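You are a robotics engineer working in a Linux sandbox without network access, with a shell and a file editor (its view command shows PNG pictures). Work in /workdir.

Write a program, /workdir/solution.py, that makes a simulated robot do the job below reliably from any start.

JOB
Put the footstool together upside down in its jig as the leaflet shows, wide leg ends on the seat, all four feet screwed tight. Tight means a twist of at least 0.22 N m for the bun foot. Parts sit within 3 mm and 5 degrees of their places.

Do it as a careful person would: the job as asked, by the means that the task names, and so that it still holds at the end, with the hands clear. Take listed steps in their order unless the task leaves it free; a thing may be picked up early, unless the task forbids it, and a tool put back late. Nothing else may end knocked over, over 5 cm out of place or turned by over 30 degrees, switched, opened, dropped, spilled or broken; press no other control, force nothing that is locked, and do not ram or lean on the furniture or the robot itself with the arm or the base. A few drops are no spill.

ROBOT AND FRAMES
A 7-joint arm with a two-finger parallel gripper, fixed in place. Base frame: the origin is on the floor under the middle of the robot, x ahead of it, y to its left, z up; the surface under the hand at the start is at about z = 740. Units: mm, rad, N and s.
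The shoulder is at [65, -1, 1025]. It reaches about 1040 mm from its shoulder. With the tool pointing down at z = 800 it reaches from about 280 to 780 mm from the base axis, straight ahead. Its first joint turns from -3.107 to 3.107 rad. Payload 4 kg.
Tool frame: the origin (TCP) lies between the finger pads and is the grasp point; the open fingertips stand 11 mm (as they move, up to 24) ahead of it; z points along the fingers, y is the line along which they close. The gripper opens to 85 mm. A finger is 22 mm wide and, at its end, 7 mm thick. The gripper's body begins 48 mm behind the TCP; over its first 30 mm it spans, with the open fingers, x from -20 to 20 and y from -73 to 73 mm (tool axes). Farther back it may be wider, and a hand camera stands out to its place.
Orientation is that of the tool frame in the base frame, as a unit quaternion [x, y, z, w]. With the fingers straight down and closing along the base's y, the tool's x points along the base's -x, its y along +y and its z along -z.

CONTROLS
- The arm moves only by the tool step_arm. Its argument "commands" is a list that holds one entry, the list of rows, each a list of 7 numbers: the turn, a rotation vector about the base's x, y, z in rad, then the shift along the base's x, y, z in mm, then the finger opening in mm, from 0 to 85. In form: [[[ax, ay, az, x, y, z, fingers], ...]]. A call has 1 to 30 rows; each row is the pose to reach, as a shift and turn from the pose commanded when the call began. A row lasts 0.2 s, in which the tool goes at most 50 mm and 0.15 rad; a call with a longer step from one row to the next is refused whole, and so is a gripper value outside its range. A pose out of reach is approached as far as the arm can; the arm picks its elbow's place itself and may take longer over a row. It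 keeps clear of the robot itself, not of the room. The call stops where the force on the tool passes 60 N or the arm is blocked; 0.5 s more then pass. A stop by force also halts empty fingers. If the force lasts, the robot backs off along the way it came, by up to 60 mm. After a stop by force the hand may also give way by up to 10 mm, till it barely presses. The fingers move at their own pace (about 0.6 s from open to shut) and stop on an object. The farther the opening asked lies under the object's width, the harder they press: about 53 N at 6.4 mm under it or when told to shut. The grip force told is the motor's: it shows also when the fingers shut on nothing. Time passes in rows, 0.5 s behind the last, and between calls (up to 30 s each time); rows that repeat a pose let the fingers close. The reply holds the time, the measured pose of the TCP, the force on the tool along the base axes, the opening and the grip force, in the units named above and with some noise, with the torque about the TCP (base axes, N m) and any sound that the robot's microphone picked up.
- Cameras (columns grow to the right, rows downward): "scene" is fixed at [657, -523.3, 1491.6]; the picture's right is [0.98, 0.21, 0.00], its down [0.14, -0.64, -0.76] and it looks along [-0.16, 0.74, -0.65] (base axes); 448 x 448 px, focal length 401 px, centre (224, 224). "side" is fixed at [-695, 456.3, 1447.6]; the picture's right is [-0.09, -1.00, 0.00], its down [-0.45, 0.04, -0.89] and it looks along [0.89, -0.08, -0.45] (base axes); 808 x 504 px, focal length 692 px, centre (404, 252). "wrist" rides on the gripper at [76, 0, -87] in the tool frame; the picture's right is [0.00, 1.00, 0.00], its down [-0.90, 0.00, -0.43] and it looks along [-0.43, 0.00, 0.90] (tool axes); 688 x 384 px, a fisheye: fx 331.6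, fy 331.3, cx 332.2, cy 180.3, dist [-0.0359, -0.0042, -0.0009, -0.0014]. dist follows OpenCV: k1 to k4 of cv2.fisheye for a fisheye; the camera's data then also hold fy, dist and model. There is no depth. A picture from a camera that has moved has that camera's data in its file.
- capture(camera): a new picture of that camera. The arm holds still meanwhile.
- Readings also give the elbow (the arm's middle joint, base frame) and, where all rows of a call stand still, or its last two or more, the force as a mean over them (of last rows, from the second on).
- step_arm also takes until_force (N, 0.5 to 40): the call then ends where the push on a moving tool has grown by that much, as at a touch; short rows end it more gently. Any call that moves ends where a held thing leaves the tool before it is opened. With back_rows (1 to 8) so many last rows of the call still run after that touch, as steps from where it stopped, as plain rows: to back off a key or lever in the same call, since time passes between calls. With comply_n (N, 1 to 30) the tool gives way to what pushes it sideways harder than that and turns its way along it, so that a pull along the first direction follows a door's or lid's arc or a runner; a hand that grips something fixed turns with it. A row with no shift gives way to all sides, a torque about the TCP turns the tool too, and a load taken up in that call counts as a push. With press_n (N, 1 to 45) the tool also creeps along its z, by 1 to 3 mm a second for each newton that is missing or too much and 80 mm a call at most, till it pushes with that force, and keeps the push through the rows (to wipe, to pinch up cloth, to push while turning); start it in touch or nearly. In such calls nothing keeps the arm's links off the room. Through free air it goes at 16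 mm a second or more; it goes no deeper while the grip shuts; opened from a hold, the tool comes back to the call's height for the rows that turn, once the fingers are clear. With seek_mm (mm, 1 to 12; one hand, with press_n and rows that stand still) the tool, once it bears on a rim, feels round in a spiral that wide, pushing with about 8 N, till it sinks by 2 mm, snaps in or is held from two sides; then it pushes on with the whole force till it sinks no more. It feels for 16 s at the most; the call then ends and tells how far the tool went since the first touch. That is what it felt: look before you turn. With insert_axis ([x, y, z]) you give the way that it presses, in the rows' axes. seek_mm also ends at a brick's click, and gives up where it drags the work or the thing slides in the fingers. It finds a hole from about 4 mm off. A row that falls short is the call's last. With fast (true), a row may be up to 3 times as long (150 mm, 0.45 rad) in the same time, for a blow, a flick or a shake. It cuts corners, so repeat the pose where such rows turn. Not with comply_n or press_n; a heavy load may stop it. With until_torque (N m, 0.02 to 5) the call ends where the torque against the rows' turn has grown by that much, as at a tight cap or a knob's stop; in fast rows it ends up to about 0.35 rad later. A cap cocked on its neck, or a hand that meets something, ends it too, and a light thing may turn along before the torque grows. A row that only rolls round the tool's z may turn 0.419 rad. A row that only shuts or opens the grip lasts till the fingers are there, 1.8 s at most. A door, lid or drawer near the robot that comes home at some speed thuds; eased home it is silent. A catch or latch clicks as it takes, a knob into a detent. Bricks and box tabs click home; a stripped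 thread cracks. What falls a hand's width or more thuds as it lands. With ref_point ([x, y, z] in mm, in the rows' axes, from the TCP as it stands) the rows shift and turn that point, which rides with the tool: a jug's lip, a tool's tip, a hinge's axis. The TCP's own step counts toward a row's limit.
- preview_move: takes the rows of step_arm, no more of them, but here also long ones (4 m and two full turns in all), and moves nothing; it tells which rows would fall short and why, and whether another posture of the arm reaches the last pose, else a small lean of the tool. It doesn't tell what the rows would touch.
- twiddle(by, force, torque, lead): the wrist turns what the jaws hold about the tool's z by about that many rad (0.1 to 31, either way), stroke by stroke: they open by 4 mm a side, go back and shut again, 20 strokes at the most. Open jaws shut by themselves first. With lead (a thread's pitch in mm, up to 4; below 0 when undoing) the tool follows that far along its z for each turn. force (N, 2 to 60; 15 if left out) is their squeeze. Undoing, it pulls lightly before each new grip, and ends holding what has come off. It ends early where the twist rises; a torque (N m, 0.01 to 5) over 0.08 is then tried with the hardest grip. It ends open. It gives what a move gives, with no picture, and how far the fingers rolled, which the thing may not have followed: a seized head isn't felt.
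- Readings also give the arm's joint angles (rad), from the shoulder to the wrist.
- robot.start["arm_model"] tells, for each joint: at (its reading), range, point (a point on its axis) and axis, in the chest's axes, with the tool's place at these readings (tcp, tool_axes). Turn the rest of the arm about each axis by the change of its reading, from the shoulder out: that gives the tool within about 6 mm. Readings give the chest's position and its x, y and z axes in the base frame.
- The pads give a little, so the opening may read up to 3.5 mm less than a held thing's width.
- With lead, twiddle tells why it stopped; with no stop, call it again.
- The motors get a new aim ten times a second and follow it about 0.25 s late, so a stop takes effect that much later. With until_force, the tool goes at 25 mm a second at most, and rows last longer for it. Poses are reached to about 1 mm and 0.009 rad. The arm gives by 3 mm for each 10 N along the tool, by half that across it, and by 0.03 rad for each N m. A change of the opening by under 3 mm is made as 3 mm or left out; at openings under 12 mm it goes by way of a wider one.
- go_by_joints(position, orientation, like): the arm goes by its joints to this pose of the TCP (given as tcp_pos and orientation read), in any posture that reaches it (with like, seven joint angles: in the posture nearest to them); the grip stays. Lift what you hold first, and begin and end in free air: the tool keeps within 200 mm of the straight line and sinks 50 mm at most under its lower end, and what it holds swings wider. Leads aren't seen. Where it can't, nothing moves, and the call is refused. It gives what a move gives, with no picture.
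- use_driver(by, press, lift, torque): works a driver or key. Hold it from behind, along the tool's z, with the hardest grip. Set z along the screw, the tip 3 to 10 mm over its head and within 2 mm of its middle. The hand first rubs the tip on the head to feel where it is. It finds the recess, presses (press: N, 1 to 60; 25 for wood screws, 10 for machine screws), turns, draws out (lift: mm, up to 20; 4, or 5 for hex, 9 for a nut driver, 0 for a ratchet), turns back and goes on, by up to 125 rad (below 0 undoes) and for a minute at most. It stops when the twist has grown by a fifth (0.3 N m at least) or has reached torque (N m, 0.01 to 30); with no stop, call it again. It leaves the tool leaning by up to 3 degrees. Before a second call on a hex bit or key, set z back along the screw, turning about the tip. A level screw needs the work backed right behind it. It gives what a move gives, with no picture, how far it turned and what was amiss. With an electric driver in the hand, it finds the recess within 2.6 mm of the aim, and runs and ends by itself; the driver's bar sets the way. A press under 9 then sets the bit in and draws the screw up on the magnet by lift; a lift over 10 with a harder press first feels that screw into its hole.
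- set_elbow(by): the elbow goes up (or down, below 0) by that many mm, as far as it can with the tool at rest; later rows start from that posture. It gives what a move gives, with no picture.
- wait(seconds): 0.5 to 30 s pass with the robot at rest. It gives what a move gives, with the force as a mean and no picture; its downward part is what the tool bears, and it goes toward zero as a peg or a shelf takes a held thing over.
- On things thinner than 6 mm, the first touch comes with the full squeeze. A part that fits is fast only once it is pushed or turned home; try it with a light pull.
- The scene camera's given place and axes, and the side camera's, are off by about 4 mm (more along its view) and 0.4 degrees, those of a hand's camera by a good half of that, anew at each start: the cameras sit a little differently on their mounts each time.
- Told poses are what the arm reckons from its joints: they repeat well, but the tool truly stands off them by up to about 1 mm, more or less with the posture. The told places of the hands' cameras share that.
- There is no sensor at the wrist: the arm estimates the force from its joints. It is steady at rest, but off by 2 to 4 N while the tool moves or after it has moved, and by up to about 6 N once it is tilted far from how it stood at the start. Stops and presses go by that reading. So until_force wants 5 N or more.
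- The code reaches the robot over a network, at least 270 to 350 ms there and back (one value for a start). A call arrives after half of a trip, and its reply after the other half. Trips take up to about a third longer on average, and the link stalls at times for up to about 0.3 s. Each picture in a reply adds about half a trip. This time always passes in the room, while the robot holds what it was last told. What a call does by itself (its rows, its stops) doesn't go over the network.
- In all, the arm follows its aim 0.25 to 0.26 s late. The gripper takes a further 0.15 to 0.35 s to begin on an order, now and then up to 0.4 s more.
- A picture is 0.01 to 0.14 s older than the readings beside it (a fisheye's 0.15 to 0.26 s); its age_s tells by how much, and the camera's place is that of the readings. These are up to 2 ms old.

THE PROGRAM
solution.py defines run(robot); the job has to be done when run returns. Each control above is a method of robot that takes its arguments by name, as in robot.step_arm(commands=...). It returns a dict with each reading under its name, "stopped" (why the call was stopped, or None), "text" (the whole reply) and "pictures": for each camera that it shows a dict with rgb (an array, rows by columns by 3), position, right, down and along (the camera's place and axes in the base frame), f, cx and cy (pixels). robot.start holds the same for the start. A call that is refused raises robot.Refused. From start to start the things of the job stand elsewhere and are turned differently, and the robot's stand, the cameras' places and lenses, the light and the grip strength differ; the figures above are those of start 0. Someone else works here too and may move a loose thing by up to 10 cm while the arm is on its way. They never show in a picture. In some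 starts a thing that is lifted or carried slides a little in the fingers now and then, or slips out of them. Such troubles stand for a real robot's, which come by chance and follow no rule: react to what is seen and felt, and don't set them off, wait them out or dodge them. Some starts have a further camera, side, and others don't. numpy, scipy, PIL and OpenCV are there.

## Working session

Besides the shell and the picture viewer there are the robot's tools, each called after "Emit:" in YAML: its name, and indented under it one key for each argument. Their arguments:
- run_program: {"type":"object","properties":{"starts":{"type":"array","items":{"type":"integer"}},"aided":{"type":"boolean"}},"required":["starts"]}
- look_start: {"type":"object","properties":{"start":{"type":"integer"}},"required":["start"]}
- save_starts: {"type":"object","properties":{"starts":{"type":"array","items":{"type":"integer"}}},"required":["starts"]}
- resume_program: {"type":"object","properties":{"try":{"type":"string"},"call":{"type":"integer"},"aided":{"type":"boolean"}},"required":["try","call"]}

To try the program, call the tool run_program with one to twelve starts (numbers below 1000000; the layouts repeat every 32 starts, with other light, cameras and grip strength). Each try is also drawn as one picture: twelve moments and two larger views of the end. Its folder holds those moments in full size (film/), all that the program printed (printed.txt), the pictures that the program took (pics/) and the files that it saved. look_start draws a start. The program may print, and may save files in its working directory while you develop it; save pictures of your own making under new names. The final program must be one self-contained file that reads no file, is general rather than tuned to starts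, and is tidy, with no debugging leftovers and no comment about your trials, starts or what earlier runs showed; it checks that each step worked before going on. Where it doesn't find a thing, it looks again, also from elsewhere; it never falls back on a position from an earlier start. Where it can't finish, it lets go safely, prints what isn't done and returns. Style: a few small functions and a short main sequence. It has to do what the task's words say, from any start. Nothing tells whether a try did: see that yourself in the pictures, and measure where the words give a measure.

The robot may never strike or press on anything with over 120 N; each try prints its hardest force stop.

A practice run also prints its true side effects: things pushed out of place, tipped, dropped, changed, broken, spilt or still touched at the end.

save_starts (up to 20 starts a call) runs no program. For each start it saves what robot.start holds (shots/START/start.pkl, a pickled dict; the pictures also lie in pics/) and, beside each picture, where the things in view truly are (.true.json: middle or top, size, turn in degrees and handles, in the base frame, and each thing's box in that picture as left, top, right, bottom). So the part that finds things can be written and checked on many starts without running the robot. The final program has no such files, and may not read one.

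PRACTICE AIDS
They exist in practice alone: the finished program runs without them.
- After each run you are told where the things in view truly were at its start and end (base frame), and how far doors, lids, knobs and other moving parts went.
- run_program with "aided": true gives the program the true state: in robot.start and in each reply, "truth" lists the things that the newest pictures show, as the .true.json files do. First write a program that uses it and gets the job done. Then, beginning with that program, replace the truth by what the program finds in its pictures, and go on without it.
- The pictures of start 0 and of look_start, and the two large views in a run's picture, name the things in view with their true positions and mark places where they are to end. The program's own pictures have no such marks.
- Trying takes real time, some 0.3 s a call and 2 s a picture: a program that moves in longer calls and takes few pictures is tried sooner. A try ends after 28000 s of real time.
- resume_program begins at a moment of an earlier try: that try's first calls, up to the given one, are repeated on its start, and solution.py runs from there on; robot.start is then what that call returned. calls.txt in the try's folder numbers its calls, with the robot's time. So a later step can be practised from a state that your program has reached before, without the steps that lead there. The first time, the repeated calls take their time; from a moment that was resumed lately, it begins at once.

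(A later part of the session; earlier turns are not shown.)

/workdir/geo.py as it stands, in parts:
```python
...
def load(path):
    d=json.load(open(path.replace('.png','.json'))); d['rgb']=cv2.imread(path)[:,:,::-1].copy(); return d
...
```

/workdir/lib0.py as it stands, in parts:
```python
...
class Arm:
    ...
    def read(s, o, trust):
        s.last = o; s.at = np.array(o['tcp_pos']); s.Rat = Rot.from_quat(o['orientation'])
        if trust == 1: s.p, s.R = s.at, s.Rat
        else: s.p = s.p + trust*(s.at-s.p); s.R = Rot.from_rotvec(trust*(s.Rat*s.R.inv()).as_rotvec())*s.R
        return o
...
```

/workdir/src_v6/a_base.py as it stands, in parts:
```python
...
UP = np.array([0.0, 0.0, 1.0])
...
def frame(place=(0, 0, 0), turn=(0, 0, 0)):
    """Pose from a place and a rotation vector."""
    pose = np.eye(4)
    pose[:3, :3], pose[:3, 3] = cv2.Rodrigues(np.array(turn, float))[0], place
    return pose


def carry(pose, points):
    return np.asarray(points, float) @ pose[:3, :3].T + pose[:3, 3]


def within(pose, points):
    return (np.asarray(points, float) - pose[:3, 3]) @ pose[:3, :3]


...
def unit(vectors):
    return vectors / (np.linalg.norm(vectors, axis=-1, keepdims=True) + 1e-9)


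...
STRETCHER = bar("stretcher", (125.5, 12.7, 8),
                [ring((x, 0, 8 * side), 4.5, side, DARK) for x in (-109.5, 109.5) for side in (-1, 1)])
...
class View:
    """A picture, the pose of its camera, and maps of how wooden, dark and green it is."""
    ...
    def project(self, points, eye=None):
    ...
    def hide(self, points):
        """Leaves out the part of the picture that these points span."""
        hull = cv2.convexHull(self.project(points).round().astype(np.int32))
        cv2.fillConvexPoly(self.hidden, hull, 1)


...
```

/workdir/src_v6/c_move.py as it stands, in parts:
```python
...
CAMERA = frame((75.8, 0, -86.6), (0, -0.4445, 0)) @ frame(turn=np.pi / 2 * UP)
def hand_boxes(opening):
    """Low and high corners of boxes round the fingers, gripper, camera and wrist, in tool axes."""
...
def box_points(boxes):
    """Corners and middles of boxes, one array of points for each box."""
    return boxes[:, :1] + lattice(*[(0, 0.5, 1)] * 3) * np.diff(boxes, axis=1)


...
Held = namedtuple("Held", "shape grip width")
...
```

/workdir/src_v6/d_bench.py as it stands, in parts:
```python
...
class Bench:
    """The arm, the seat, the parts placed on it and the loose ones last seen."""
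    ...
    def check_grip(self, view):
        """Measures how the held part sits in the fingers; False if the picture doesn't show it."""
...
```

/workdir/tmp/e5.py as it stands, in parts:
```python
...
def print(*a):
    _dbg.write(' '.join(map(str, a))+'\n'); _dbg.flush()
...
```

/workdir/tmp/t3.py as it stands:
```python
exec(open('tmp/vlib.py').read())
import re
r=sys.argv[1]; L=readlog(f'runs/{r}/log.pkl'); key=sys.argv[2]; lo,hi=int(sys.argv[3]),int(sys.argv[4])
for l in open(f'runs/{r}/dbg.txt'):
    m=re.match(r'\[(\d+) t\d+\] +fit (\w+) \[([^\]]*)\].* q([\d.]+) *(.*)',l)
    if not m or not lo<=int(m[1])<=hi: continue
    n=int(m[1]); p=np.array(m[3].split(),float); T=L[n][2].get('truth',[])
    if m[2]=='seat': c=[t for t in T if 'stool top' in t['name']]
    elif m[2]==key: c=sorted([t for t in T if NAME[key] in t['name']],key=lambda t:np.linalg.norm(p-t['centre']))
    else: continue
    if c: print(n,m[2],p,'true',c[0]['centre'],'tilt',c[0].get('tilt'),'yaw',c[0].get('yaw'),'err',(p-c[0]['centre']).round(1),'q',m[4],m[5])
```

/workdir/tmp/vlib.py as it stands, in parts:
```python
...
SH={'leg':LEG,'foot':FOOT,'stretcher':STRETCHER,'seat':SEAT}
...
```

```bash
cd /workdir; export OMP_NUM_THREADS=1; cat > tmp/t8.py <<'E'
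exec(open('tmp/vlib.py').read())
S=pickle.load(open('tmp/grips.pkl','rb'))
class Rb: start={'gripper_width':41,'stopped':None,'tcp_pos':[0,0,0],'orientation':[0,0,0,1]}
def mkview(s,x,mode,P):
    v=View(x['pic'],s['mount'],s['white']); v.tool=v.told@np.linalg.inv(CAMERA); sh=SH[s['shape']]
    if mode!='none':
        for n,g in x['placed']: v.hide(carry(s['seat']@g,SH[n].bulk))
    if mode=='marks':
        up=sh.marks[sh.marks[:,8]*P[2,2]>0]
        for side in np.unique(np.sign(up[:,0]*(sh is STRETCHER))):
            m=up[np.sign(up[:,0]*(sh is STRETCHER))==side][:,:3]; c=m.mean(0); m=c+unit(m-c)*(np.linalg.norm(m-c,axis=1,keepdims=True)+3)
            cv2.fillConvexPoly(v.hidden,cv2.convexHull(v.project(carry(P,m)).round().astype('i4')),0)
    for p in box_points(hand_boxes(x['w'])[:10]): v.hide(carry(v.tool,p))
    return v
shape=sys.argv[1]
res={m:[] for m in ('old','marks','none')}
for s in S:
    if s['shape']!=shape: continue
    for x in s['shots'][1:]:
        if x['true'] is None or x['p'][2]<935 or x['true']['tilt']>8: continue
        row=[]
        for mode in res:
            P=frame(x['true']['centre']); v=mkview(s,x,mode,P); b=Bench(Rb()); T=v.tool
            y=T[:3,1]; ax=unit(UP-y*y[2]); P[:3,:3]=np.array([np.cross(y,ax),y,ax]).T; P[:3,3]-=y*((P[:3,3]-T[:3,3])@y)
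            b.arm.held=Held(SH[shape],np.linalg.inv(P)@T,41); P0=P
            for k in range(3):
                v=mkview(s,x,mode,P); b.check_grip(v); P=T@np.linalg.inv(b.arm.held.grip)
            low=SH[shape].skin[:,2].min()
            e=within(P0,carry(P,low*UP))-low*UP
            res[mode].append([*e,x['p'][2]<(965 if shape=='foot' else 1005)]); row.append(e[[0,2]].round(1))
        if 'v' in sys.argv: print(s['r'],x['n'],int(x['p'][2]),*row)
for m,r in res.items():
    r=np.array(r)
    for k in (0,1): q=r[r[:,3]==k][:,[0,2]]; print(m,'sunk' if k else 'above',len(q),'mean',q.mean(0),'sd',q.std(0),'max',abs(q).max(0))
E
python3 tmp/t8.py foot v
```

```text
012_start11 426 975 [ 1.1 -0.1] [0.9 0.1] [1.1 0. ]
012_start11 431 953 [ 0.9 -0.2] [ 0.7 -0.1] [0.7 0.1]
012_start11 525 976 [1.6 0.4] [1.6 0.4] [1.4 0.1]
012_start11 530 953 [ 0.8 -0.1] [0.3 0.2] [-0.1  0.4]
012_start3 312 975 [ 2.  -1.6] [ 1.6 -1.2] [ 0.9 -0.9]
012_start3 314 973 [ 3.6 -2.3] [ 2.6 -1.4] [ 4.  -2.2]
012_start3 319 952 [ 1.4 -0.1] [ 1.  -0.5] [ 1.3 -0.7]
012_start3 361 974 [ 2.3 -1.3] [ 2.3 -1.3] [ 2.5 -1.5]
012_start3 366 952 [ 3.7 -0.6] [ 2.8 -0.6] [ 2.6 -0.5]
012_start3 438 977 [-0.5  0.8] [-1.1  0.6] [-0.7  0.3]
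012_start3 443 954 [-0.3  1.6] [-0.1  0.2] [ 0.9 -0.2]
012_start3 482 976 [ 1.4 -1.2] [ 1.4 -1.2] [ 1.  -0.7]
012_start3 486 953 [0.6 0.1] [0.3 0.1] [ 0.6 -0.2]
012_start5 332 976 [-0.8  0.6] [-2.   1.4] [-1.9  1.4]
012_start5 335 955 [-2.6  4. ] [-1.4  0.7] [-2.  1.]
012_start5 368 975 [-1.1 -0.4] [-1.1 -0.4] [-1.  -0.5]
012_start5 371 951 [ 3.9 -1.9] [-0.3  0.1] [-0.7  0.4]
012_start5 442 977 [0.1 1. ] [-1.9  1.5] [-3.6  2.9]
012_start5 446 954 [-1.   1.7] [-0.8  0.8] [-0.4  0.5]
012_start5 496 975 [-2.2  0.9] [-1.8  0.9] [-1.9  0.9]
012_start5 499 953 [-1.4  0.6] [-1.2  0.8] [-1.8  1.3]
012_start8 435 976 [-0.7 -2. ] [-0.8 -1.9] [-0.6 -2. ]
012_start8 438 951 [-0.4 -1.8] [-0.4 -1.7] [-0.4 -1.6]
012_start8 475 974 [-0.5 -1.2] [-0.5 -1.2] [ 0.1 -1.6]
012_start8 480 961 [ 0.1 -1.3] [ 0.1 -1.3] [-0.3 -1.1]
012_start8 484 973 [-0.1 -1.4] [-0.1 -1.4] [-0.4 -1.2]
012_start8 489 953 [-1.8  1.1] [-1.8  1.1] [-1.4  1. ]
020_start129 504 990 [1.3 1.5] [ 1.4 -0.4] [ 2.3 -0.8]
020_start129 506 973 [1.5 0.7] [ 1.3 -0.1] [ 1.2 -0.1]
020_start129 511 953 [0.2 2.7] [0.7 0.5] [0.3 0.7]
020_start129 565 985 [ 2.4 -0.9] [ 2.4 -0.9] [ 2.4 -0.9]
020_start129 567 973 [ 2.3 -0.7] [ 2.3 -0.7] [ 2.4 -0.7]
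020_start129 572 952 [ 5.1 -1.1] [ 4.6 -0.7] [ 4.3 -0.6]
020_start129 638 986 [2.  0.8] [2.  0.8] [1.9 0.8]
020_start129 640 973 [1.2 1. ] [1.2 1. ] [1.2 0.9]
020_start129 645 954 [0.9 1.4] [2.1 0.2] [2.  0.4]
020_start129 725 986 [1.4 0.3] [1.4 0.3] [1.7 0.3]
020_start129 727 974 [1.8 0.3] [1.8 0.3] [1.9 0.2]
020_start129 730 953 [1.  0.6] [0.7 0.5] [1.5 0.1]
020_start133 414 987 [-1.7  2.4] [ 0.4 -0.8] [-0.5 -0.3]
020_start133 416 974 [-2.1  2.6] [-0.2 -0.8] [-1.7  0.1]
020_start133 419 956 [-2.5  4.3] [-1.6  0.6] [-1.5  0.7]
020_start133 458 985 [ 0.5 -1.1] [ 0.5 -1.1] [ 1.1 -1.3]
020_start133 460 974 [0.6 0.1] [0.6 0.1] [0.3 0.1]
020_start133 463 951 [ 3.5 -1.7] [ 2.6 -1.5] [ 0.5 -0.6]
020_start133 507 985 [-0.6  0.5] [-0.9 -0.5] [-0.9 -0.5]
020_start133 509 974 [-0.3  1.2] [-0.5  0.5] [-0.5  0.5]
020_start133 512 953 [-0.1  0. ] [-0.6 -0.7] [-0.5 -0.6]
020_start133 566 986 [0.5 0.1] [0.5 0. ] [0.3 0.2]
020_start133 568 974 [-0.1  0.2] [-0.1  0.1] [-0.3  0.2]
020_start133 572 952 [0.3 0.3] [ 0.6 -0.4] [ 0.5 -0.4]
020_start136 836 985 [ 0.7 -1.4] [ 0.6 -1.2] [ 0.8 -1.2]
020_start136 838 973 [-0.1 -1.2] [-0.8 -0.6] [-0.8 -0.6]
020_start136 843 952 [ 0.4 -0.8] [ 0.3 -0.7] [ 0.1 -0.6]
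020_start136 876 986 [ 0.1 -0.7] [ 0.1 -0.7] [ 0.2 -0.9]
020_start136 878 974 [ 0.4 -1.4] [ 0.4 -1.4] [ 0.6 -1.4]
020_start136 881 953 [ 0.1 -0.2] [ 0.1 -0.2] [-0.4  0.2]
020_start136 920 986 [-0.2  0.7] [-0.1  0.2] [-0.1  0.3]
020_start136 922 974 [0.3 0.9] [0.5 0.4] [0.3 0.5]
020_start136 927 953 [0.2 0.8] [0.4 0.3] [0.5 0.3]
020_start136 960 985 [ 0.5 -0.7] [ 0.5 -0.7] [ 0.6 -0.8]
020_start136 962 974 [ 0.2 -0.7] [ 0.2 -0.7] [ 0.5 -0.8]
020_start136 965 952 [-0.7 -0.2] [-0.7 -0.2] [ 0.3 -0.7]
020_start139 506 985 [ 0.7 -0.5] [-0.   0.2] [-0.   0.5]
020_start139 508 974 [ 1.4 -0.6] [0.7 0.2] [0.6 0.2]
020_start139 513 952 [-1.7  2.6] [-1.8  2.1] [-1.7  2. ]
020_start139 546 985 [ 1.7 -0.1] [ 1.7 -0.1] [ 1.8 -0.2]
020_start139 548 974 [1.3 0.2] [1.3 0.2] [1.1 0.2]
020_start139 551 953 [1.2 0.3] [1.2 0.3] [1.6 0. ]
020_start139 592 987 [0.2 1.3] [0.2 1. ] [0.2 1. ]
020_start139 594 973 [0.2 1.1] [0.3 0.6] [0.3 0.8]
020_start139 599 954 [0.8 1. ] [0.7 0.8] [0.8 0.7]
020_start139 639 990 [ 0.7 -0.1] [ 0.7 -0.1] [ 0.7 -0. ]
020_start139 641 974 [0.6 0.1] [0.6 0.1] [0.6 0.1]
020_start139 646 953 [ 4.2 -0.7] [2.3 0.3] [2.2 0.4]
020_start143 522 985 [-0.7  1.4] [-0.1  0.1] [-0.2  0.2]
020_start143 524 974 [-1.6  2.2] [ 0.8 -0.5] [-0. -0.]
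020_start143 527 955 [-2.2  2.8] [-0.2 -0.5] [-1.1  0.2]
020_start143 560 986 [ 0.5 -1. ] [ 0.5 -1. ] [ 0.7 -1.1]
020_start143 562 974 [ 0.5 -1.1] [ 0.5 -1.1] [ 0.6 -1. ]
020_start143 565 952 [ 0.3 -0.6] [ 0.3 -0.6] [ 0.1 -0.7]
020_start145 718 986 [ -3.8 -12.8] [ 2.5 -0.6] [ 2.4 -0.5]
020_start145 720 974 [ 4.9 -2.2] [ 2.4 -0.2] [ 3.2 -0.6]
020_start145 725 953 [1.1 1. ] [ 2.8 -0.1] [2.4 0.1]
020_start145 758 985 [ 1.8 -0.9] [ 1.8 -0.9] [ 2. -1.]
020_start145 760 973 [ 2.7 -0.5] [ 2.7 -0.5] [ 2.4 -0.3]
020_start145 764 951 [ 3.7 -0.9] [ 2.1 -0.5] [ 1.8 -0.4]
020_start145 799 986 [1.3 0.7] [ 1.9 -0. ] [-0.5  2. ]
020_start145 801 974 [0.5 1.4] [0.7 0.9] [-0.4  2.1]
020_start145 805 955 [0.1 3. ] [1.1 1.3] [0.8 1.6]
023_start175 269 987 [-3.4  3.4] [-1.3  0.8] [-1.4  0.7]
023_start175 271 975 [-2.6  3.4] [-1.6  1.3] [-1.7  1.3]
023_start175 276 956 [-2.4  4.6] [ 1.2 -0.6] [-1.   0.9]
023_start175 303 984 [-0.5 -0.1] [-0.6 -0.1] [-0.5 -0.2]
023_start175 305 973 [-0.4  1. ] [-0.4  0.8] [-0.4  0.8]
023_start175 308 953 [0.1 0.7] [0.2 0.4] [0.3 0.4]
023_start175 338 986 [-0.3  0.7] [ 0.1 -0.1] [ 0.1 -0.1]
023_start175 340 974 [ 0.1 -0.6] [-0.6 -0.5] [-1.2 -0.2]
023_start175 343 955 [-2.4  2. ] [-2.2  0.8] [-2.2  0.8]
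023_start175 369 985 [-0.8  0.2] [-0.8  0.2] [-0.7  0.1]
023_start175 371 974 [-0.8  1. ] [-0.8  1. ] [-0.8  1. ]
023_start175 374 953 [0.1 0.4] [0.1 0.5] [0.  0.6]
023_start189 142 987 [-1.1  2.8] [-0.2  0.6] [-0.5  0.6]
023_start189 144 974 [1.1 0.5] [1.1 0.4] [1.  0.5]
023_start189 147 957 [-1.8  4.5] [-2.2  1.9] [-1.2  1.2]
023_start189 175 982 [ 1.1 -1.1] [ 1.1 -1.1] [ 1.7 -1.4]
023_start189 177 974 [0.4 0.1] [0.4 0.1] [ 0.6 -0.2]
023_start189 180 952 [ 4.3 -2.3] [ 2.1 -1.5] [ 0.8 -1. ]
023_start189 209 988 [-1.2  2.5] [-0.3  1. ] [-0.1  0.7]
023_start189 211 973 [-0.9  1.6] [ 0.4 -0.4] [ 0.4 -0.4]
023_start189 214 954 [-0.3  1.8] [0.2 0.4] [-0.1  0.7]
023_start189 243 986 [0.1 1. ] [0.2 0.3] [0.2 0.3]
023_start189 245 973 [-0.3  0.9] [ 0.  -0.2] [-0.  -0.1]
023_start189 248 953 [ 0.1 -0.8] [ 0.1 -0.5] [ 0.1 -0.5]
old above 72 mean [0.31 0.03] sd [1.46 1.98] max [ 4.94 12.8 ]
old sunk 42 mean [0.41 0.69] sd [1.96 1.75] max [5.06 4.57]
marks above 72 mean [ 0.45 -0.13] sd [1.13 0.78] max [2.71 1.95]
marks sunk 42 mean [0.39 0.04] sd [1.44 0.82] max [4.6  2.09]
none above 72 mean [ 0.39 -0.08] sd [1.3  0.92] max [4.   2.88]
none sunk 42 mean [0.24 0.14] sd [1.34 0.77] max [4.28 2.01]
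```

```bash
cd /workdir; export OMP_NUM_THREADS=1; (python3 tmp/t8.py leg > tmp/o1.txt &) ; cat > tmp/t9.py <<'E'
exec(open('tmp/t8.py').read().split("shape=sys.argv[1]")[0])
res={m:[] for m in ('old','marks','none')}
for s in S:
    if s['shape']!='stretcher': continue
    for x in s['shots']:
        if x['true'] is None or x['p'][2]<930 or min(x['true']['tilt'],180-x['true']['tilt'])>4: continue
        row=[]
        for mode in res:
            v=mkview(s,x,'none',np.eye(4)); T=v.tool; b=Bench(Rb())
            y=T[:3,1]*-1; ax=unit(UP-y*y[2]); P=frame(x['true']['centre']); P[:3,:3]=np.array([np.cross(y,ax),y,ax]).T; P[:3,3]-=y*((P[:3,3]-T[:3,3])@y)
            b.arm.held=Held(STRETCHER,np.linalg.inv(P)@T,26); P0=P
            for k in range(3):
                v=mkview(s,x,mode,P); b.check_grip(v); P=T@np.linalg.inv(b.arm.held.grip)
            e=within(P0,carry(P,[[110,0,-8],[-110,0,-8]]))-[[110,0,-8],[-110,0,-8]]
            res[mode].append([e[0,0],e[0,1],e[1,1],e[0,2],e[1,2]]); row.append(np.round(res[mode][-1],1))
        print(s['r'],x['n'],int(x['p'][2]),x['true']['tilt'],*row)
for m,r in res.items():
    q=np.array(r); print(m,len(q),'mean',q.mean(0),'sd',q.std(0),'max',abs(q).max(0))
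E
python3 tmp/t9.py | tail -50; sleep 20; cat tmp/o1.txt
```

```text
012_start11 383 969 179 [ 0.3 -0.6  0.5  0.6  0. ] [ 0.4 -0.5  0.5  0.5  0.1] [ 0.4 -0.5  0.5  0.5  0.1]
012_start11 386 944 180 [ 0.1 -0.5  0.4 -0.3  0.1] [ 0.2 -0.4  0.5 -0.5  0.7] [ 0.2 -0.4  0.5 -0.5  0.7]
012_start3 264 970 179 [-0.3  0.1 -0.1 -2.2  2.2] [-0.3  0.1 -0.1 -2.2  2.3] [-0.3  0.1 -0.1 -2.2  2.3]
012_start3 267 944 179 [ 0.   0.1 -0.2  0.5 -0.3] [ 0.2  0.1 -0.2  0.4 -0.5] [ 0.1  0.1 -0.2  0.4 -0.5]
012_start5 240 969 1 [ 1.6  0.1 -0.3 -0.9 -2.4] [ 1.7  0.1 -0.2 -0.8 -3.5] [ 1.8  0.  -0.2 -0.8 -4.3]
012_start5 243 944 1 [ 1.3  0.1 -0.3 -0.8 -2.3] [ 1.4  0.2 -0.4 -0.8 -2.5] [ 1.4  0.2 -0.4 -0.8 -2.4]
012_start5 295 972 179 [ 0.7 -0.  -0.1 -1.3  9.8] [ 0.7 -0.  -0.1 -1.3  9.8] [ 0.7 -0.1 -0.1 -1.1 10. ]
012_start5 298 946 179 [ 1.  -0.3  0.2  2.9  7.2] [ 0.8 -0.4  0.2  3.3  5. ] [ 1.  -0.4  0.2  3.1  5.9]
020_start129 423 979 1 [-0.6 -0.3  0.2  1.  -2.8] [-0.6 -0.3  0.2  1.1 -2.9] [-0.6 -0.3  0.2  1.1 -2.9]
020_start129 425 968 1 [-0.8 -0.2  0.2 -1.5 -0.5] [-0.8 -0.3  0.1 -1.4 -0.7] [-0.8 -0.3  0.1 -1.4 -0.7]
020_start129 428 944 1 [-1.  -0.4  0.3 -1.5 -0.8] [-1.  -0.4  0.3 -1.7  0.4] [-1.  -0.4  0.3 -1.7  0.4]
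020_start129 464 979 180 [-0.6 -0.2  0.2 -0.3 -1.8] [-0.6 -0.3  0.2 -0.3 -1.7] [-0.6 -0.3  0.2 -0.3 -1.7]
020_start129 466 968 179 [-1.1 -0.2  0.3 -1.  -0.2] [-1.2 -0.2  0.2 -1.  -0.1] [-1.1 -0.3  0.2 -0.9 -0.7]
020_start129 469 945 179 [-0.9 -0.1  0.1  0.3  0.7] [-0.8 -0.1 -0.1  0.   2.2] [-0.8 -0.2 -0.   0.1  1.3]
020_start133 293 979 1 [ 0.4  0.2 -0.2 -1.3 -1.9] [ 0.3  0.2 -0.2 -1.3 -1.7] [ 0.3  0.2 -0.2 -1.3 -1.7]
020_start133 295 967 1 [ 0.4  0.3 -0.1 -1.5 -1.2] [ 0.4  0.3 -0.1 -1.4 -1.5] [ 0.4  0.3 -0.1 -1.4 -1.5]
020_start133 298 945 1 [ 0.2  0.  -0.2 -2.4 -1.2] [ 0.3  0.1 -0.1 -2.5 -0.5] [ 0.3  0.1 -0.1 -2.5 -0.5]
020_start133 335 980 179 [-0.2 -0.1  0.1  0.1 -1.6] [-0.2 -0.1  0.1  0.1 -1.7] [-0.2 -0.1  0.1  0.1 -1.7]
020_start133 337 967 180 [-0.4 -0.1  0.  -0.1 -0.1] [-0.4 -0.1  0.  -0.  -0.2] [-0.4 -0.1  0.  -0.  -0.2]
020_start133 340 945 180 [-0.4 -0.  -0.  -0.   0.5] [-0.3 -0.   0.  -0.1  1. ] [-0.4 -0.   0.  -0.1  1.3]
020_start139 343 978 0 [ 0.7  0.  -0.   0.8 -4.2] [ 0.7  0.  -0.   0.9 -4.3] [ 0.7  0.  -0.   0.9 -4.3]
020_start139 345 968 1 [-0.1 -0.1  0.1 -1.3  0.9] [-0.  -0.1  0.  -1.1  0.1] [-0.  -0.1  0.  -1.1  0.1]
020_start139 348 945 1 [ 0.2 -0.   0.   0.3  0.4] [ 0.1 -0.1  0.  -0.1  2.3] [ 0.1 -0.1  0.  -0.1  2.3]
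020_start143 359 980 2 [ 0.3 -0.9  0.8 -0.6 -0.8] [ 0.3 -0.9  0.7 -0.7  0.2] [ 0.3 -0.9  0.7 -0.7  0.2]
020_start143 361 968 2 [ 0.6 -0.9  0.8 -1.  -1.2] [ 0.6 -1.   0.9 -1.7  4.3] [ 0.6 -1.   0.9 -1.7  4.3]
020_start143 364 945 1 [ 0.6 -1.1  1.1 -1.2 -0.4] [ 0.6 -1.2  1.1 -1.6  3.2] [ 0.6 -1.2  1.1 -1.6  3.2]
020_start145 440 979 0 [-0.1 -0.   0.  -0.1 -1.7] [-0.1  0.  -0.  -0.2 -1.7] [-0.1  0.  -0.  -0.2 -1.7]
020_start145 442 967 1 [-0.7 -0.1  0.1 -0.6  0.1] [-0.7 -0.1  0.2 -0.5 -0.3] [-0.7 -0.1  0.2 -0.5 -0.3]
020_start145 445 944 0 [-0.5 -0.1  0.1 -0.2 -2.2] [-0.5 -0.   0.1 -0.2 -2.2] [-0.5 -0.   0.1 -0.2 -2.2]
020_start145 676 980 177 [-2.  -0.9  0.8 -0.7  0.2] [-2.  -1.   0.8 -0.9  1.1] [-1.9 -1.   0.8 -0.9  0.9]
020_start145 678 968 177 [-1.4 -1.   0.8 -0.3  1.5] [-0.7 -0.9  0.9 -0.5  1.9] [-0.7 -0.9  0.9 -0.5  1.8]
020_start145 681 944 178 [-1.8 -0.9  0.9  0.1 -1.2] [-1.1 -1.   0.8  0.1 -1.1] [-0.9 -1.   1.   0.3 -4. ]
023_start175 184 979 1 [ 2.1 -0.2  0.4 -0.8 -2.2] [ 2.1 -0.2  0.3 -0.8 -2.5] [ 2.2 -0.2  0.3 -0.7 -3. ]
023_start175 186 969 1 [ 1.2 -0.2  0.4 -1.7  0.3] [ 1.2 -0.2  0.4 -1.7  0.3] [ 1.3 -0.2  0.4 -1.6 -0.4]
023_start175 189 945 1 [ 1.9 -0.2  0.4 -0.8 -1.1] [ 2.  -0.2  0.3 -0.9 -0.7] [ 2.  -0.2  0.3 -0.8 -0.8]
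023_start175 205 981 179 [ 1.2 -0.5  0.4 -1.4  1.4] [ 1.2 -0.5  0.3 -1.4  1.4] [ 1.2 -0.5  0.3 -1.4  1.4]
023_start175 207 967 180 [ 1.  -0.4  0.4 -0.5  0.6] [ 1.1 -0.4  0.4 -0.5  0.6] [ 1.1 -0.4  0.4 -0.5  0.6]
023_start175 210 946 180 [ 1.3 -0.5  0.4 -1.1 -0.8] [ 1.1 -0.5  0.4 -1.4  2.8] [ 1.1 -0.4  0.4 -1.4  2.6]
023_start175 252 980 179 [ 1.2 -0.3  0.2  0.3  0.7] [ 1.1 -0.3  0.2  0.4  0.8] [ 1.1 -0.3  0.2  0.4  0.8]
023_start175 254 968 179 [ 1.  -0.3  0.3  0.1  0.9] [ 1.  -0.3  0.3  0.1  1.1] [ 1.  -0.3  0.3  0.1  1.1]
023_start175 257 945 179 [ 1.4 -0.3  0.3 -0.3  0.6] [ 1.4 -0.3  0.3 -0.5  1.8] [ 1.3 -0.2  0.2 -0.5  2.6]
023_start189 107 978 1 [ 0.1 -0.1  0.3  1.1 -1.9] [ 0.2 -0.1  0.2  1.2 -3.3] [ 0.2 -0.   0.2  1.2 -3.1]
023_start189 109 968 0 [ 0.1 -0.1  0.3 -0.7  0.1] [-0.  -0.   0.3 -0.8  0.9] [-0.1 -0.   0.3 -0.9  1.1]
023_start189 112 944 1 [ 0.2 -0.2  0.3  0.5 -1.2] [ 0.2 -0.1  0.4  0.3  1. ] [ 0.2 -0.   0.4  0.3  0. ]
023_start189 124 980 179 [ 0.3 -0.2  0.3  0.1  0.1] [ 0.3 -0.2  0.3  0.1  0.2] [ 0.3 -0.2  0.3  0.1  0.1]
023_start189 127 968 179 [ 0.8 -0.3  0.3  0.   0.4] [ 0.9 -0.2  0.3  0.   0.4] [ 0.9 -0.2  0.3  0.   0.5]
023_start189 130 944 180 [ 1.2 -0.2  0.3  0.4 -0.5] [ 1.  -0.1  0.2 -0.   3.9] [ 1.1 -0.1  0.2  0.   3.6]
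old 47 mean [ 0.23 -0.26  0.24 -0.41 -0.16] sd [0.92 0.32 0.31 0.94 2.23] max [2.1  1.12 1.09 2.88 9.85]
marks 47 mean [ 0.26 -0.25  0.24 -0.47  0.35] sd [0.87 0.34 0.32 0.99 2.45] max [2.11 1.21 1.09 3.33 9.85]
none 47 mean [ 0.28 -0.25  0.24 -0.46  0.23] sd [0.86 0.34 0.32 0.96 2.6 ] max [ 2.15  1.21  1.09  3.06 10.02]
```

```bash
cd /workdir; sleep 15; cat tmp/o1.txt; export OMP_NUM_THREADS=1; python3 tmp/t3.py 023_start175 leg 0 170 | cut -c1-170 | head -70
```

```text
3 seat [522.5 339.1 808. ] true [523.0, 340.0, 850.0] tilt 0 yaw -45.0 err [ -0.5  -0.9 -42. ] q 0.94 [-0.1 -0.5  1.4]
13 seat [522.9 338.4 808. ] true [523.0, 340.0, 850.0] tilt 0 yaw -45.0 err [ -0.1  -1.6 -42. ] q 0.95 [ 0.9 -1.4  0.9]
19 leg [172.3 525.5 806.9] true [172.0, 525.0, 807.0] tilt 0 yaw 47.0 err [ 0.3  0.5 -0.1] q 0.91 
21 leg [172.6 526.  807.2] true [172.0, 525.0, 807.0] tilt 0 yaw 47.0 err [0.6 1.  0.2] q 0.93 
23 leg [172.  525.3 807.1] true [171.0, 525.0, 807.0] tilt 1 yaw 47.0 err [1.  0.3 0.1] q 0.95 [0.1 0.  0. ]
25 leg [ 633.   337.6 1026.7] true [631.0, 338.0, 1027.0] tilt 0 yaw -1.0 err [ 2.  -0.4 -0.3] q 0.87 [0.2 0.  0. ]
25 seat [523.3 338.9 808. ] true [523.0, 340.0, 850.0] tilt 0 yaw -45.0 err [  0.3  -1.1 -42. ] q 0.99 
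27 leg [ 632.6  339.  1014.6] true [631.0, 339.0, 1016.0] tilt 0 yaw -1.0 err [ 1.6  0.  -1.4] q 0.90 [0.3 0.  0. ]
27 seat [523.6 339.  808. ] true [523.0, 340.0, 850.0] tilt 0 yaw -45.0 err [  0.6  -1.  -42. ] q 0.99 
30 leg [634.2 339.  992.9] true [632.0, 339.0, 994.0] tilt 0 yaw -1.0 err [ 2.2  0.  -1.1] q 0.90 [0.2 0.  0. ]
36 leg [319.  569.1 806.8] true [318.0, 569.0, 807.0] tilt 0 yaw 123.0 err [ 1.   0.1 -0.2] q 0.94 
38 leg [319.1 569.2 806.7] true [318.0, 569.0, 807.0] tilt 0 yaw 123.0 err [ 1.1  0.2 -0.3] q 0.95 
40 leg [318.6 569.4 806.4] true [318.0, 569.0, 807.0] tilt 0 yaw 123.0 err [ 0.6  0.4 -0.6] q 0.90 [-0.6  0.   0. ]
42 leg [ 523.   228.4 1027. ] true [521.0, 228.0, 1028.0] tilt 0 yaw 87.0 err [ 2.   0.4 -1. ] q 0.91 [-0.4  0.   0. ]
42 seat [522.8 338.  808. ] true [523.0, 340.0, 850.0] tilt 0 yaw -45.0 err [ -0.2  -2.  -42. ] q 0.95 
44 leg [ 522.4  227.8 1015.1] true [521.0, 227.0, 1015.0] tilt 0 yaw 88.0 err [1.4 0.8 0.1] q 0.85 [-0.4  0.   0. ]
44 seat [522.9 338.  808. ] true [523.0, 340.0, 850.0] tilt 0 yaw -45.0 err [ -0.1  -2.  -42. ] q 0.94 
48 leg [ 522.4  227.2 1003. ] true [521.0, 227.0, 1003.0] tilt 0 yaw 87.0 err [1.4 0.2 0. ] q 0.86 [-0.4  0.   0. ]
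50 leg [ 522.9  227.4 1015.1] true [521.0, 227.0, 1015.0] tilt 0 yaw 87.0 err [1.9 0.4 0.1] q 0.90 [-0.3  0.   0. ]
50 seat [523.  337.9 808. ] true [523.0, 340.0, 850.0] tilt 0 yaw -45.0 err [  0.   -2.1 -42. ] q 0.97 
54 leg [ 522.6  227.7 1003.4] true [521.0, 227.0, 1003.0] tilt 0 yaw 87.0 err [1.6 0.7 0.4] q 0.85 [-0.3  0.   0. ]
56 leg [ 522.9  227.8 1014.4] true [521.0, 227.0, 1014.0] tilt 0 yaw 87.0 err [1.9 0.8 0.4] q 0.90 [-0.2  0.   0. ]
56 seat [523.  337.9 808. ] true [523.0, 340.0, 850.0] tilt 0 yaw -45.0 err [  0.   -2.1 -42. ] q 0.96 
60 leg [ 524.4  227.6 1003. ] true [523.0, 227.0, 1003.0] tilt 0 yaw 88.0 err [1.4 0.6 0. ] q 0.90 [-0.2  0.   0. ]
62 leg [ 524.2  227.2 1014.7] true [522.0, 227.0, 1015.0] tilt 0 yaw 88.0 err [ 2.2  0.2 -0.3] q 0.88 [-0.2  0.   0. ]
62 seat [523.3 337.7 808. ] true [523.0, 340.0, 850.0] tilt 0 yaw -45.0 err [  0.3  -2.3 -42. ] q 0.94 
66 leg [ 521.9  228.3 1003.2] true [520.0, 228.0, 1003.0] tilt 0 yaw 87.0 err [1.9 0.3 0.2] q 0.90 [-0.2  0.   0. ]
68 leg [ 522.   228.7 1015. ] true [520.0, 229.0, 1015.0] tilt 0 yaw 87.0 err [ 2.  -0.3  0. ] q 0.88 [-0.1  0.   0. ]
68 seat [523.  337.3 808. ] true [523.0, 340.0, 850.0] tilt 0 yaw -45.0 err [  0.   -2.7 -42. ] q 0.96 
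72 leg [ 521.2  225.1 1003.2] true [519.0, 225.0, 1003.0] tilt 0 yaw 88.0 err [2.2 0.1 0.2] q 0.88 [-0.  0.  0.]
74 leg [ 521.1  225.  1014.6] true [519.0, 225.0, 1015.0] tilt 1 yaw 88.0 err [ 2.1  0.  -0.4] q 0.88 [-0.  0.  0.]
74 seat [522.7 337.9 808. ] true [523.0, 340.0, 850.0] tilt 0 yaw -45.0 err [ -0.3  -2.1 -42. ] q 0.97 
77 leg [523.5 229.2 991.5] true [522.0, 229.0, 992.0] tilt 0 yaw 88.0 err [ 1.5  0.2 -0.5] q 0.83 [-0.  0.  0.]
83 leg [376.1 604.7 806.8] true [375.0, 605.0, 807.0] tilt 0 yaw 75.0 err [ 1.1 -0.3 -0.2] q 0.96 
85 leg [376.4 605.1 806.6] true [375.0, 605.0, 807.0] tilt 0 yaw 75.0 err [ 1.4  0.1 -0.4] q 0.90 
87 leg [376.3 605.  806.5] true [375.0, 605.0, 807.0] tilt 0 yaw 75.0 err [ 1.3  0.  -0.5] q 0.95 [0.2 0.  0. ]
90 leg [ 522.4  447.7 1026.2] true [521.0, 448.0, 1027.0] tilt 0 yaw 58.0 err [ 1.4 -0.3 -0.8] q 0.97 [0.2 0.  0. ]
90 seat [522.9 338.7 808. ] true [523.0, 340.0, 850.0] tilt 0 yaw -45.0 err [ -0.1  -1.3 -42. ] q 0.99 
92 leg [ 522.8  448.7 1013.8] true [521.0, 449.0, 1015.0] tilt 0 yaw 58.0 err [ 1.8 -0.3 -1.2] q 0.95 [0.2 0.  0. ]
92 seat [522.8 339.1 808. ] true [523.0, 340.0, 850.0] tilt 0 yaw -45.0 err [ -0.2  -0.9 -42. ] q 1.00 
96 leg [ 522.2  449.1 1002.4] true [521.0, 449.0, 1003.0] tilt 1 yaw 58.0 err [ 1.2  0.1 -0.6] q 0.92 [0.1 0.  0. ]
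98 leg [ 523.3  448.7 1015. ] true [522.0, 448.0, 1016.0] tilt 1 yaw 58.0 err [ 1.3  0.7 -1. ] q 0.94 [0. 0. 0.]
98 seat [523.4 339.  808. ] true [523.0, 340.0, 850.0] tilt 0 yaw -45.0 err [  0.4  -1.  -42. ] q 1.00 
102 leg [ 522.8  448.8 1002.3] true [521.0, 449.0, 1003.0] tilt 1 yaw 57.0 err [ 1.8 -0.2 -0.7] q 0.96 [-0.  0.  0.]
104 leg [ 523.   449.  1014.8] true [521.0, 449.0, 1016.0] tilt 1 yaw 57.0 err [ 2.   0.  -1.2] q 0.95 [0. 0. 0.]
104 seat [523.4 338.8 808. ] true [523.0, 340.0, 850.0] tilt 0 yaw -45.0 err [  0.4  -1.2 -42. ] q 1.00 
107 leg [525.3 449.2 991.7] true [524.0, 449.0, 993.0] tilt 0 yaw 57.0 err [ 1.3  0.2 -1.3] q 0.97 [-0.  0.  0.]
117 leg [446.6 624.1 806.6] true [446.0, 625.0, 807.0] tilt 0 yaw -121.0 err [ 0.6 -0.9 -0.4] q 0.97 
119 leg [447.3 624.9 806.8] true [446.0, 625.0, 807.0] tilt 0 yaw -121.0 err [ 1.3 -0.1 -0.2] q 0.92 
121 leg [447.6 624.4 806.5] true [446.0, 624.0, 807.0] tilt 0 yaw -121.0 err [ 1.6  0.4 -0.5] q 0.93 [0. 0. 0.]
123 leg [ 413.6  338.7 1027.3] true [412.0, 338.0, 1027.0] tilt 0 yaw -134.0 err [1.6 0.7 0.3] q 0.88 [-0.  0.  0.]
123 seat [522.2 338.3 808. ] true [523.0, 340.0, 850.0] tilt 0 yaw -45.0 err [ -0.8  -1.7 -42. ] q 0.99 
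125 leg [ 412.3  338.6 1014.6] true [411.0, 338.0, 1014.0] tilt 0 yaw -134.0 err [1.3 0.6 0.6] q 0.87 [0. 0. 0.]
125 seat [522.1 337.9 808. ] true [523.0, 340.0, 850.0] tilt 0 yaw -45.0 err [ -0.9  -2.1 -42. ] q 0.99 
129 leg [ 411.3  338.3 1003.8] true [410.0, 338.0, 1003.0] tilt 1 yaw -134.0 err [1.3 0.3 0.8] q 0.88 [-0.2  0.   0. ]
131 leg [ 411.3  337.7 1014.6] true [410.0, 337.0, 1014.0] tilt 1 yaw -134.0 err [1.3 0.7 0.6] q 0.89 [-0.2  0.   0. ]
131 seat [522.1 338.1 808. ] true [523.0, 340.0, 850.0] tilt 0 yaw -45.0 err [ -0.9  -1.9 -42. ] q 0.99 
135 leg [ 411.3  337.6 1003.7] true [410.0, 337.0, 1003.0] tilt 0 yaw -134.0 err [1.3 0.6 0.7] q 0.86 [-0.2  0.   0. ]
137 leg [ 411.4  337.4 1015.2] true [410.0, 337.0, 1015.0] tilt 0 yaw -134.0 err [1.4 0.4 0.2] q 0.90 [-0.3  0.   0. ]
137 seat [522.1 338.2 808. ] true [523.0, 340.0, 850.0] tilt 0 yaw -45.0 err [ -0.9  -1.8 -42. ] q 0.99 
141 leg [ 412.7  337.6 1003.7] true [411.0, 337.0, 1003.0] tilt 0 yaw -134.0 err [1.7 0.6 0.7] q 0.92 [-0.2  0.   0. ]
143 leg [ 412.5  337.8 1015.4] true [411.0, 337.0, 1015.0] tilt 0 yaw -134.0 err [1.5 0.8 0.4] q 0.90 [-0.2  0.   0. ]
143 seat [522.5 338.2 808. ] true [523.0, 340.0, 850.0] tilt 0 yaw -45.0 err [ -0.5  -1.8 -42. ] q 0.99 
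147 leg [ 410.3  339.4 1003.9] true [409.0, 339.0, 1003.0] tilt 1 yaw -134.0 err [1.3 0.4 0.9] q 0.86 [-0.2  0.   0. ]
149 leg [ 410.5  339.4 1015.2] true [409.0, 339.0, 1014.0] tilt 1 yaw -134.0 err [1.5 0.4 1.2] q 0.89 [-0.2  0.   0. ]
149 seat [522.4 338.5 808. ] true [523.0, 340.0, 850.0] tilt 0 yaw -45.0 err [ -0.6  -1.5 -42. ] q 1.00 
153 leg [ 411.4  337.3 1003.7] true [410.0, 337.0, 1003.0] tilt 0 yaw -134.0 err [1.4 0.3 0.7] q 0.86 [-0.1  0.   0. ]
155 leg [ 411.6  337.5 1015.2] true [410.0, 337.0, 1014.0] tilt 0 yaw -134.0 err [1.6 0.5 1.2] q 0.88 [-0.2  0.   0. ]
155 seat [522.8 338.4 808. ] true [523.0, 340.0, 850.0] tilt 0 yaw -45.0 err [ -0.2  -1.6 -42. ] q 1.00 
158 leg [413.6 339.6 991.4] true [412.0, 339.0, 991.0] tilt 0 yaw -134.0 err [1.6 0.6 0.4] q 0.89 [-0.1  0.   0. ]
```

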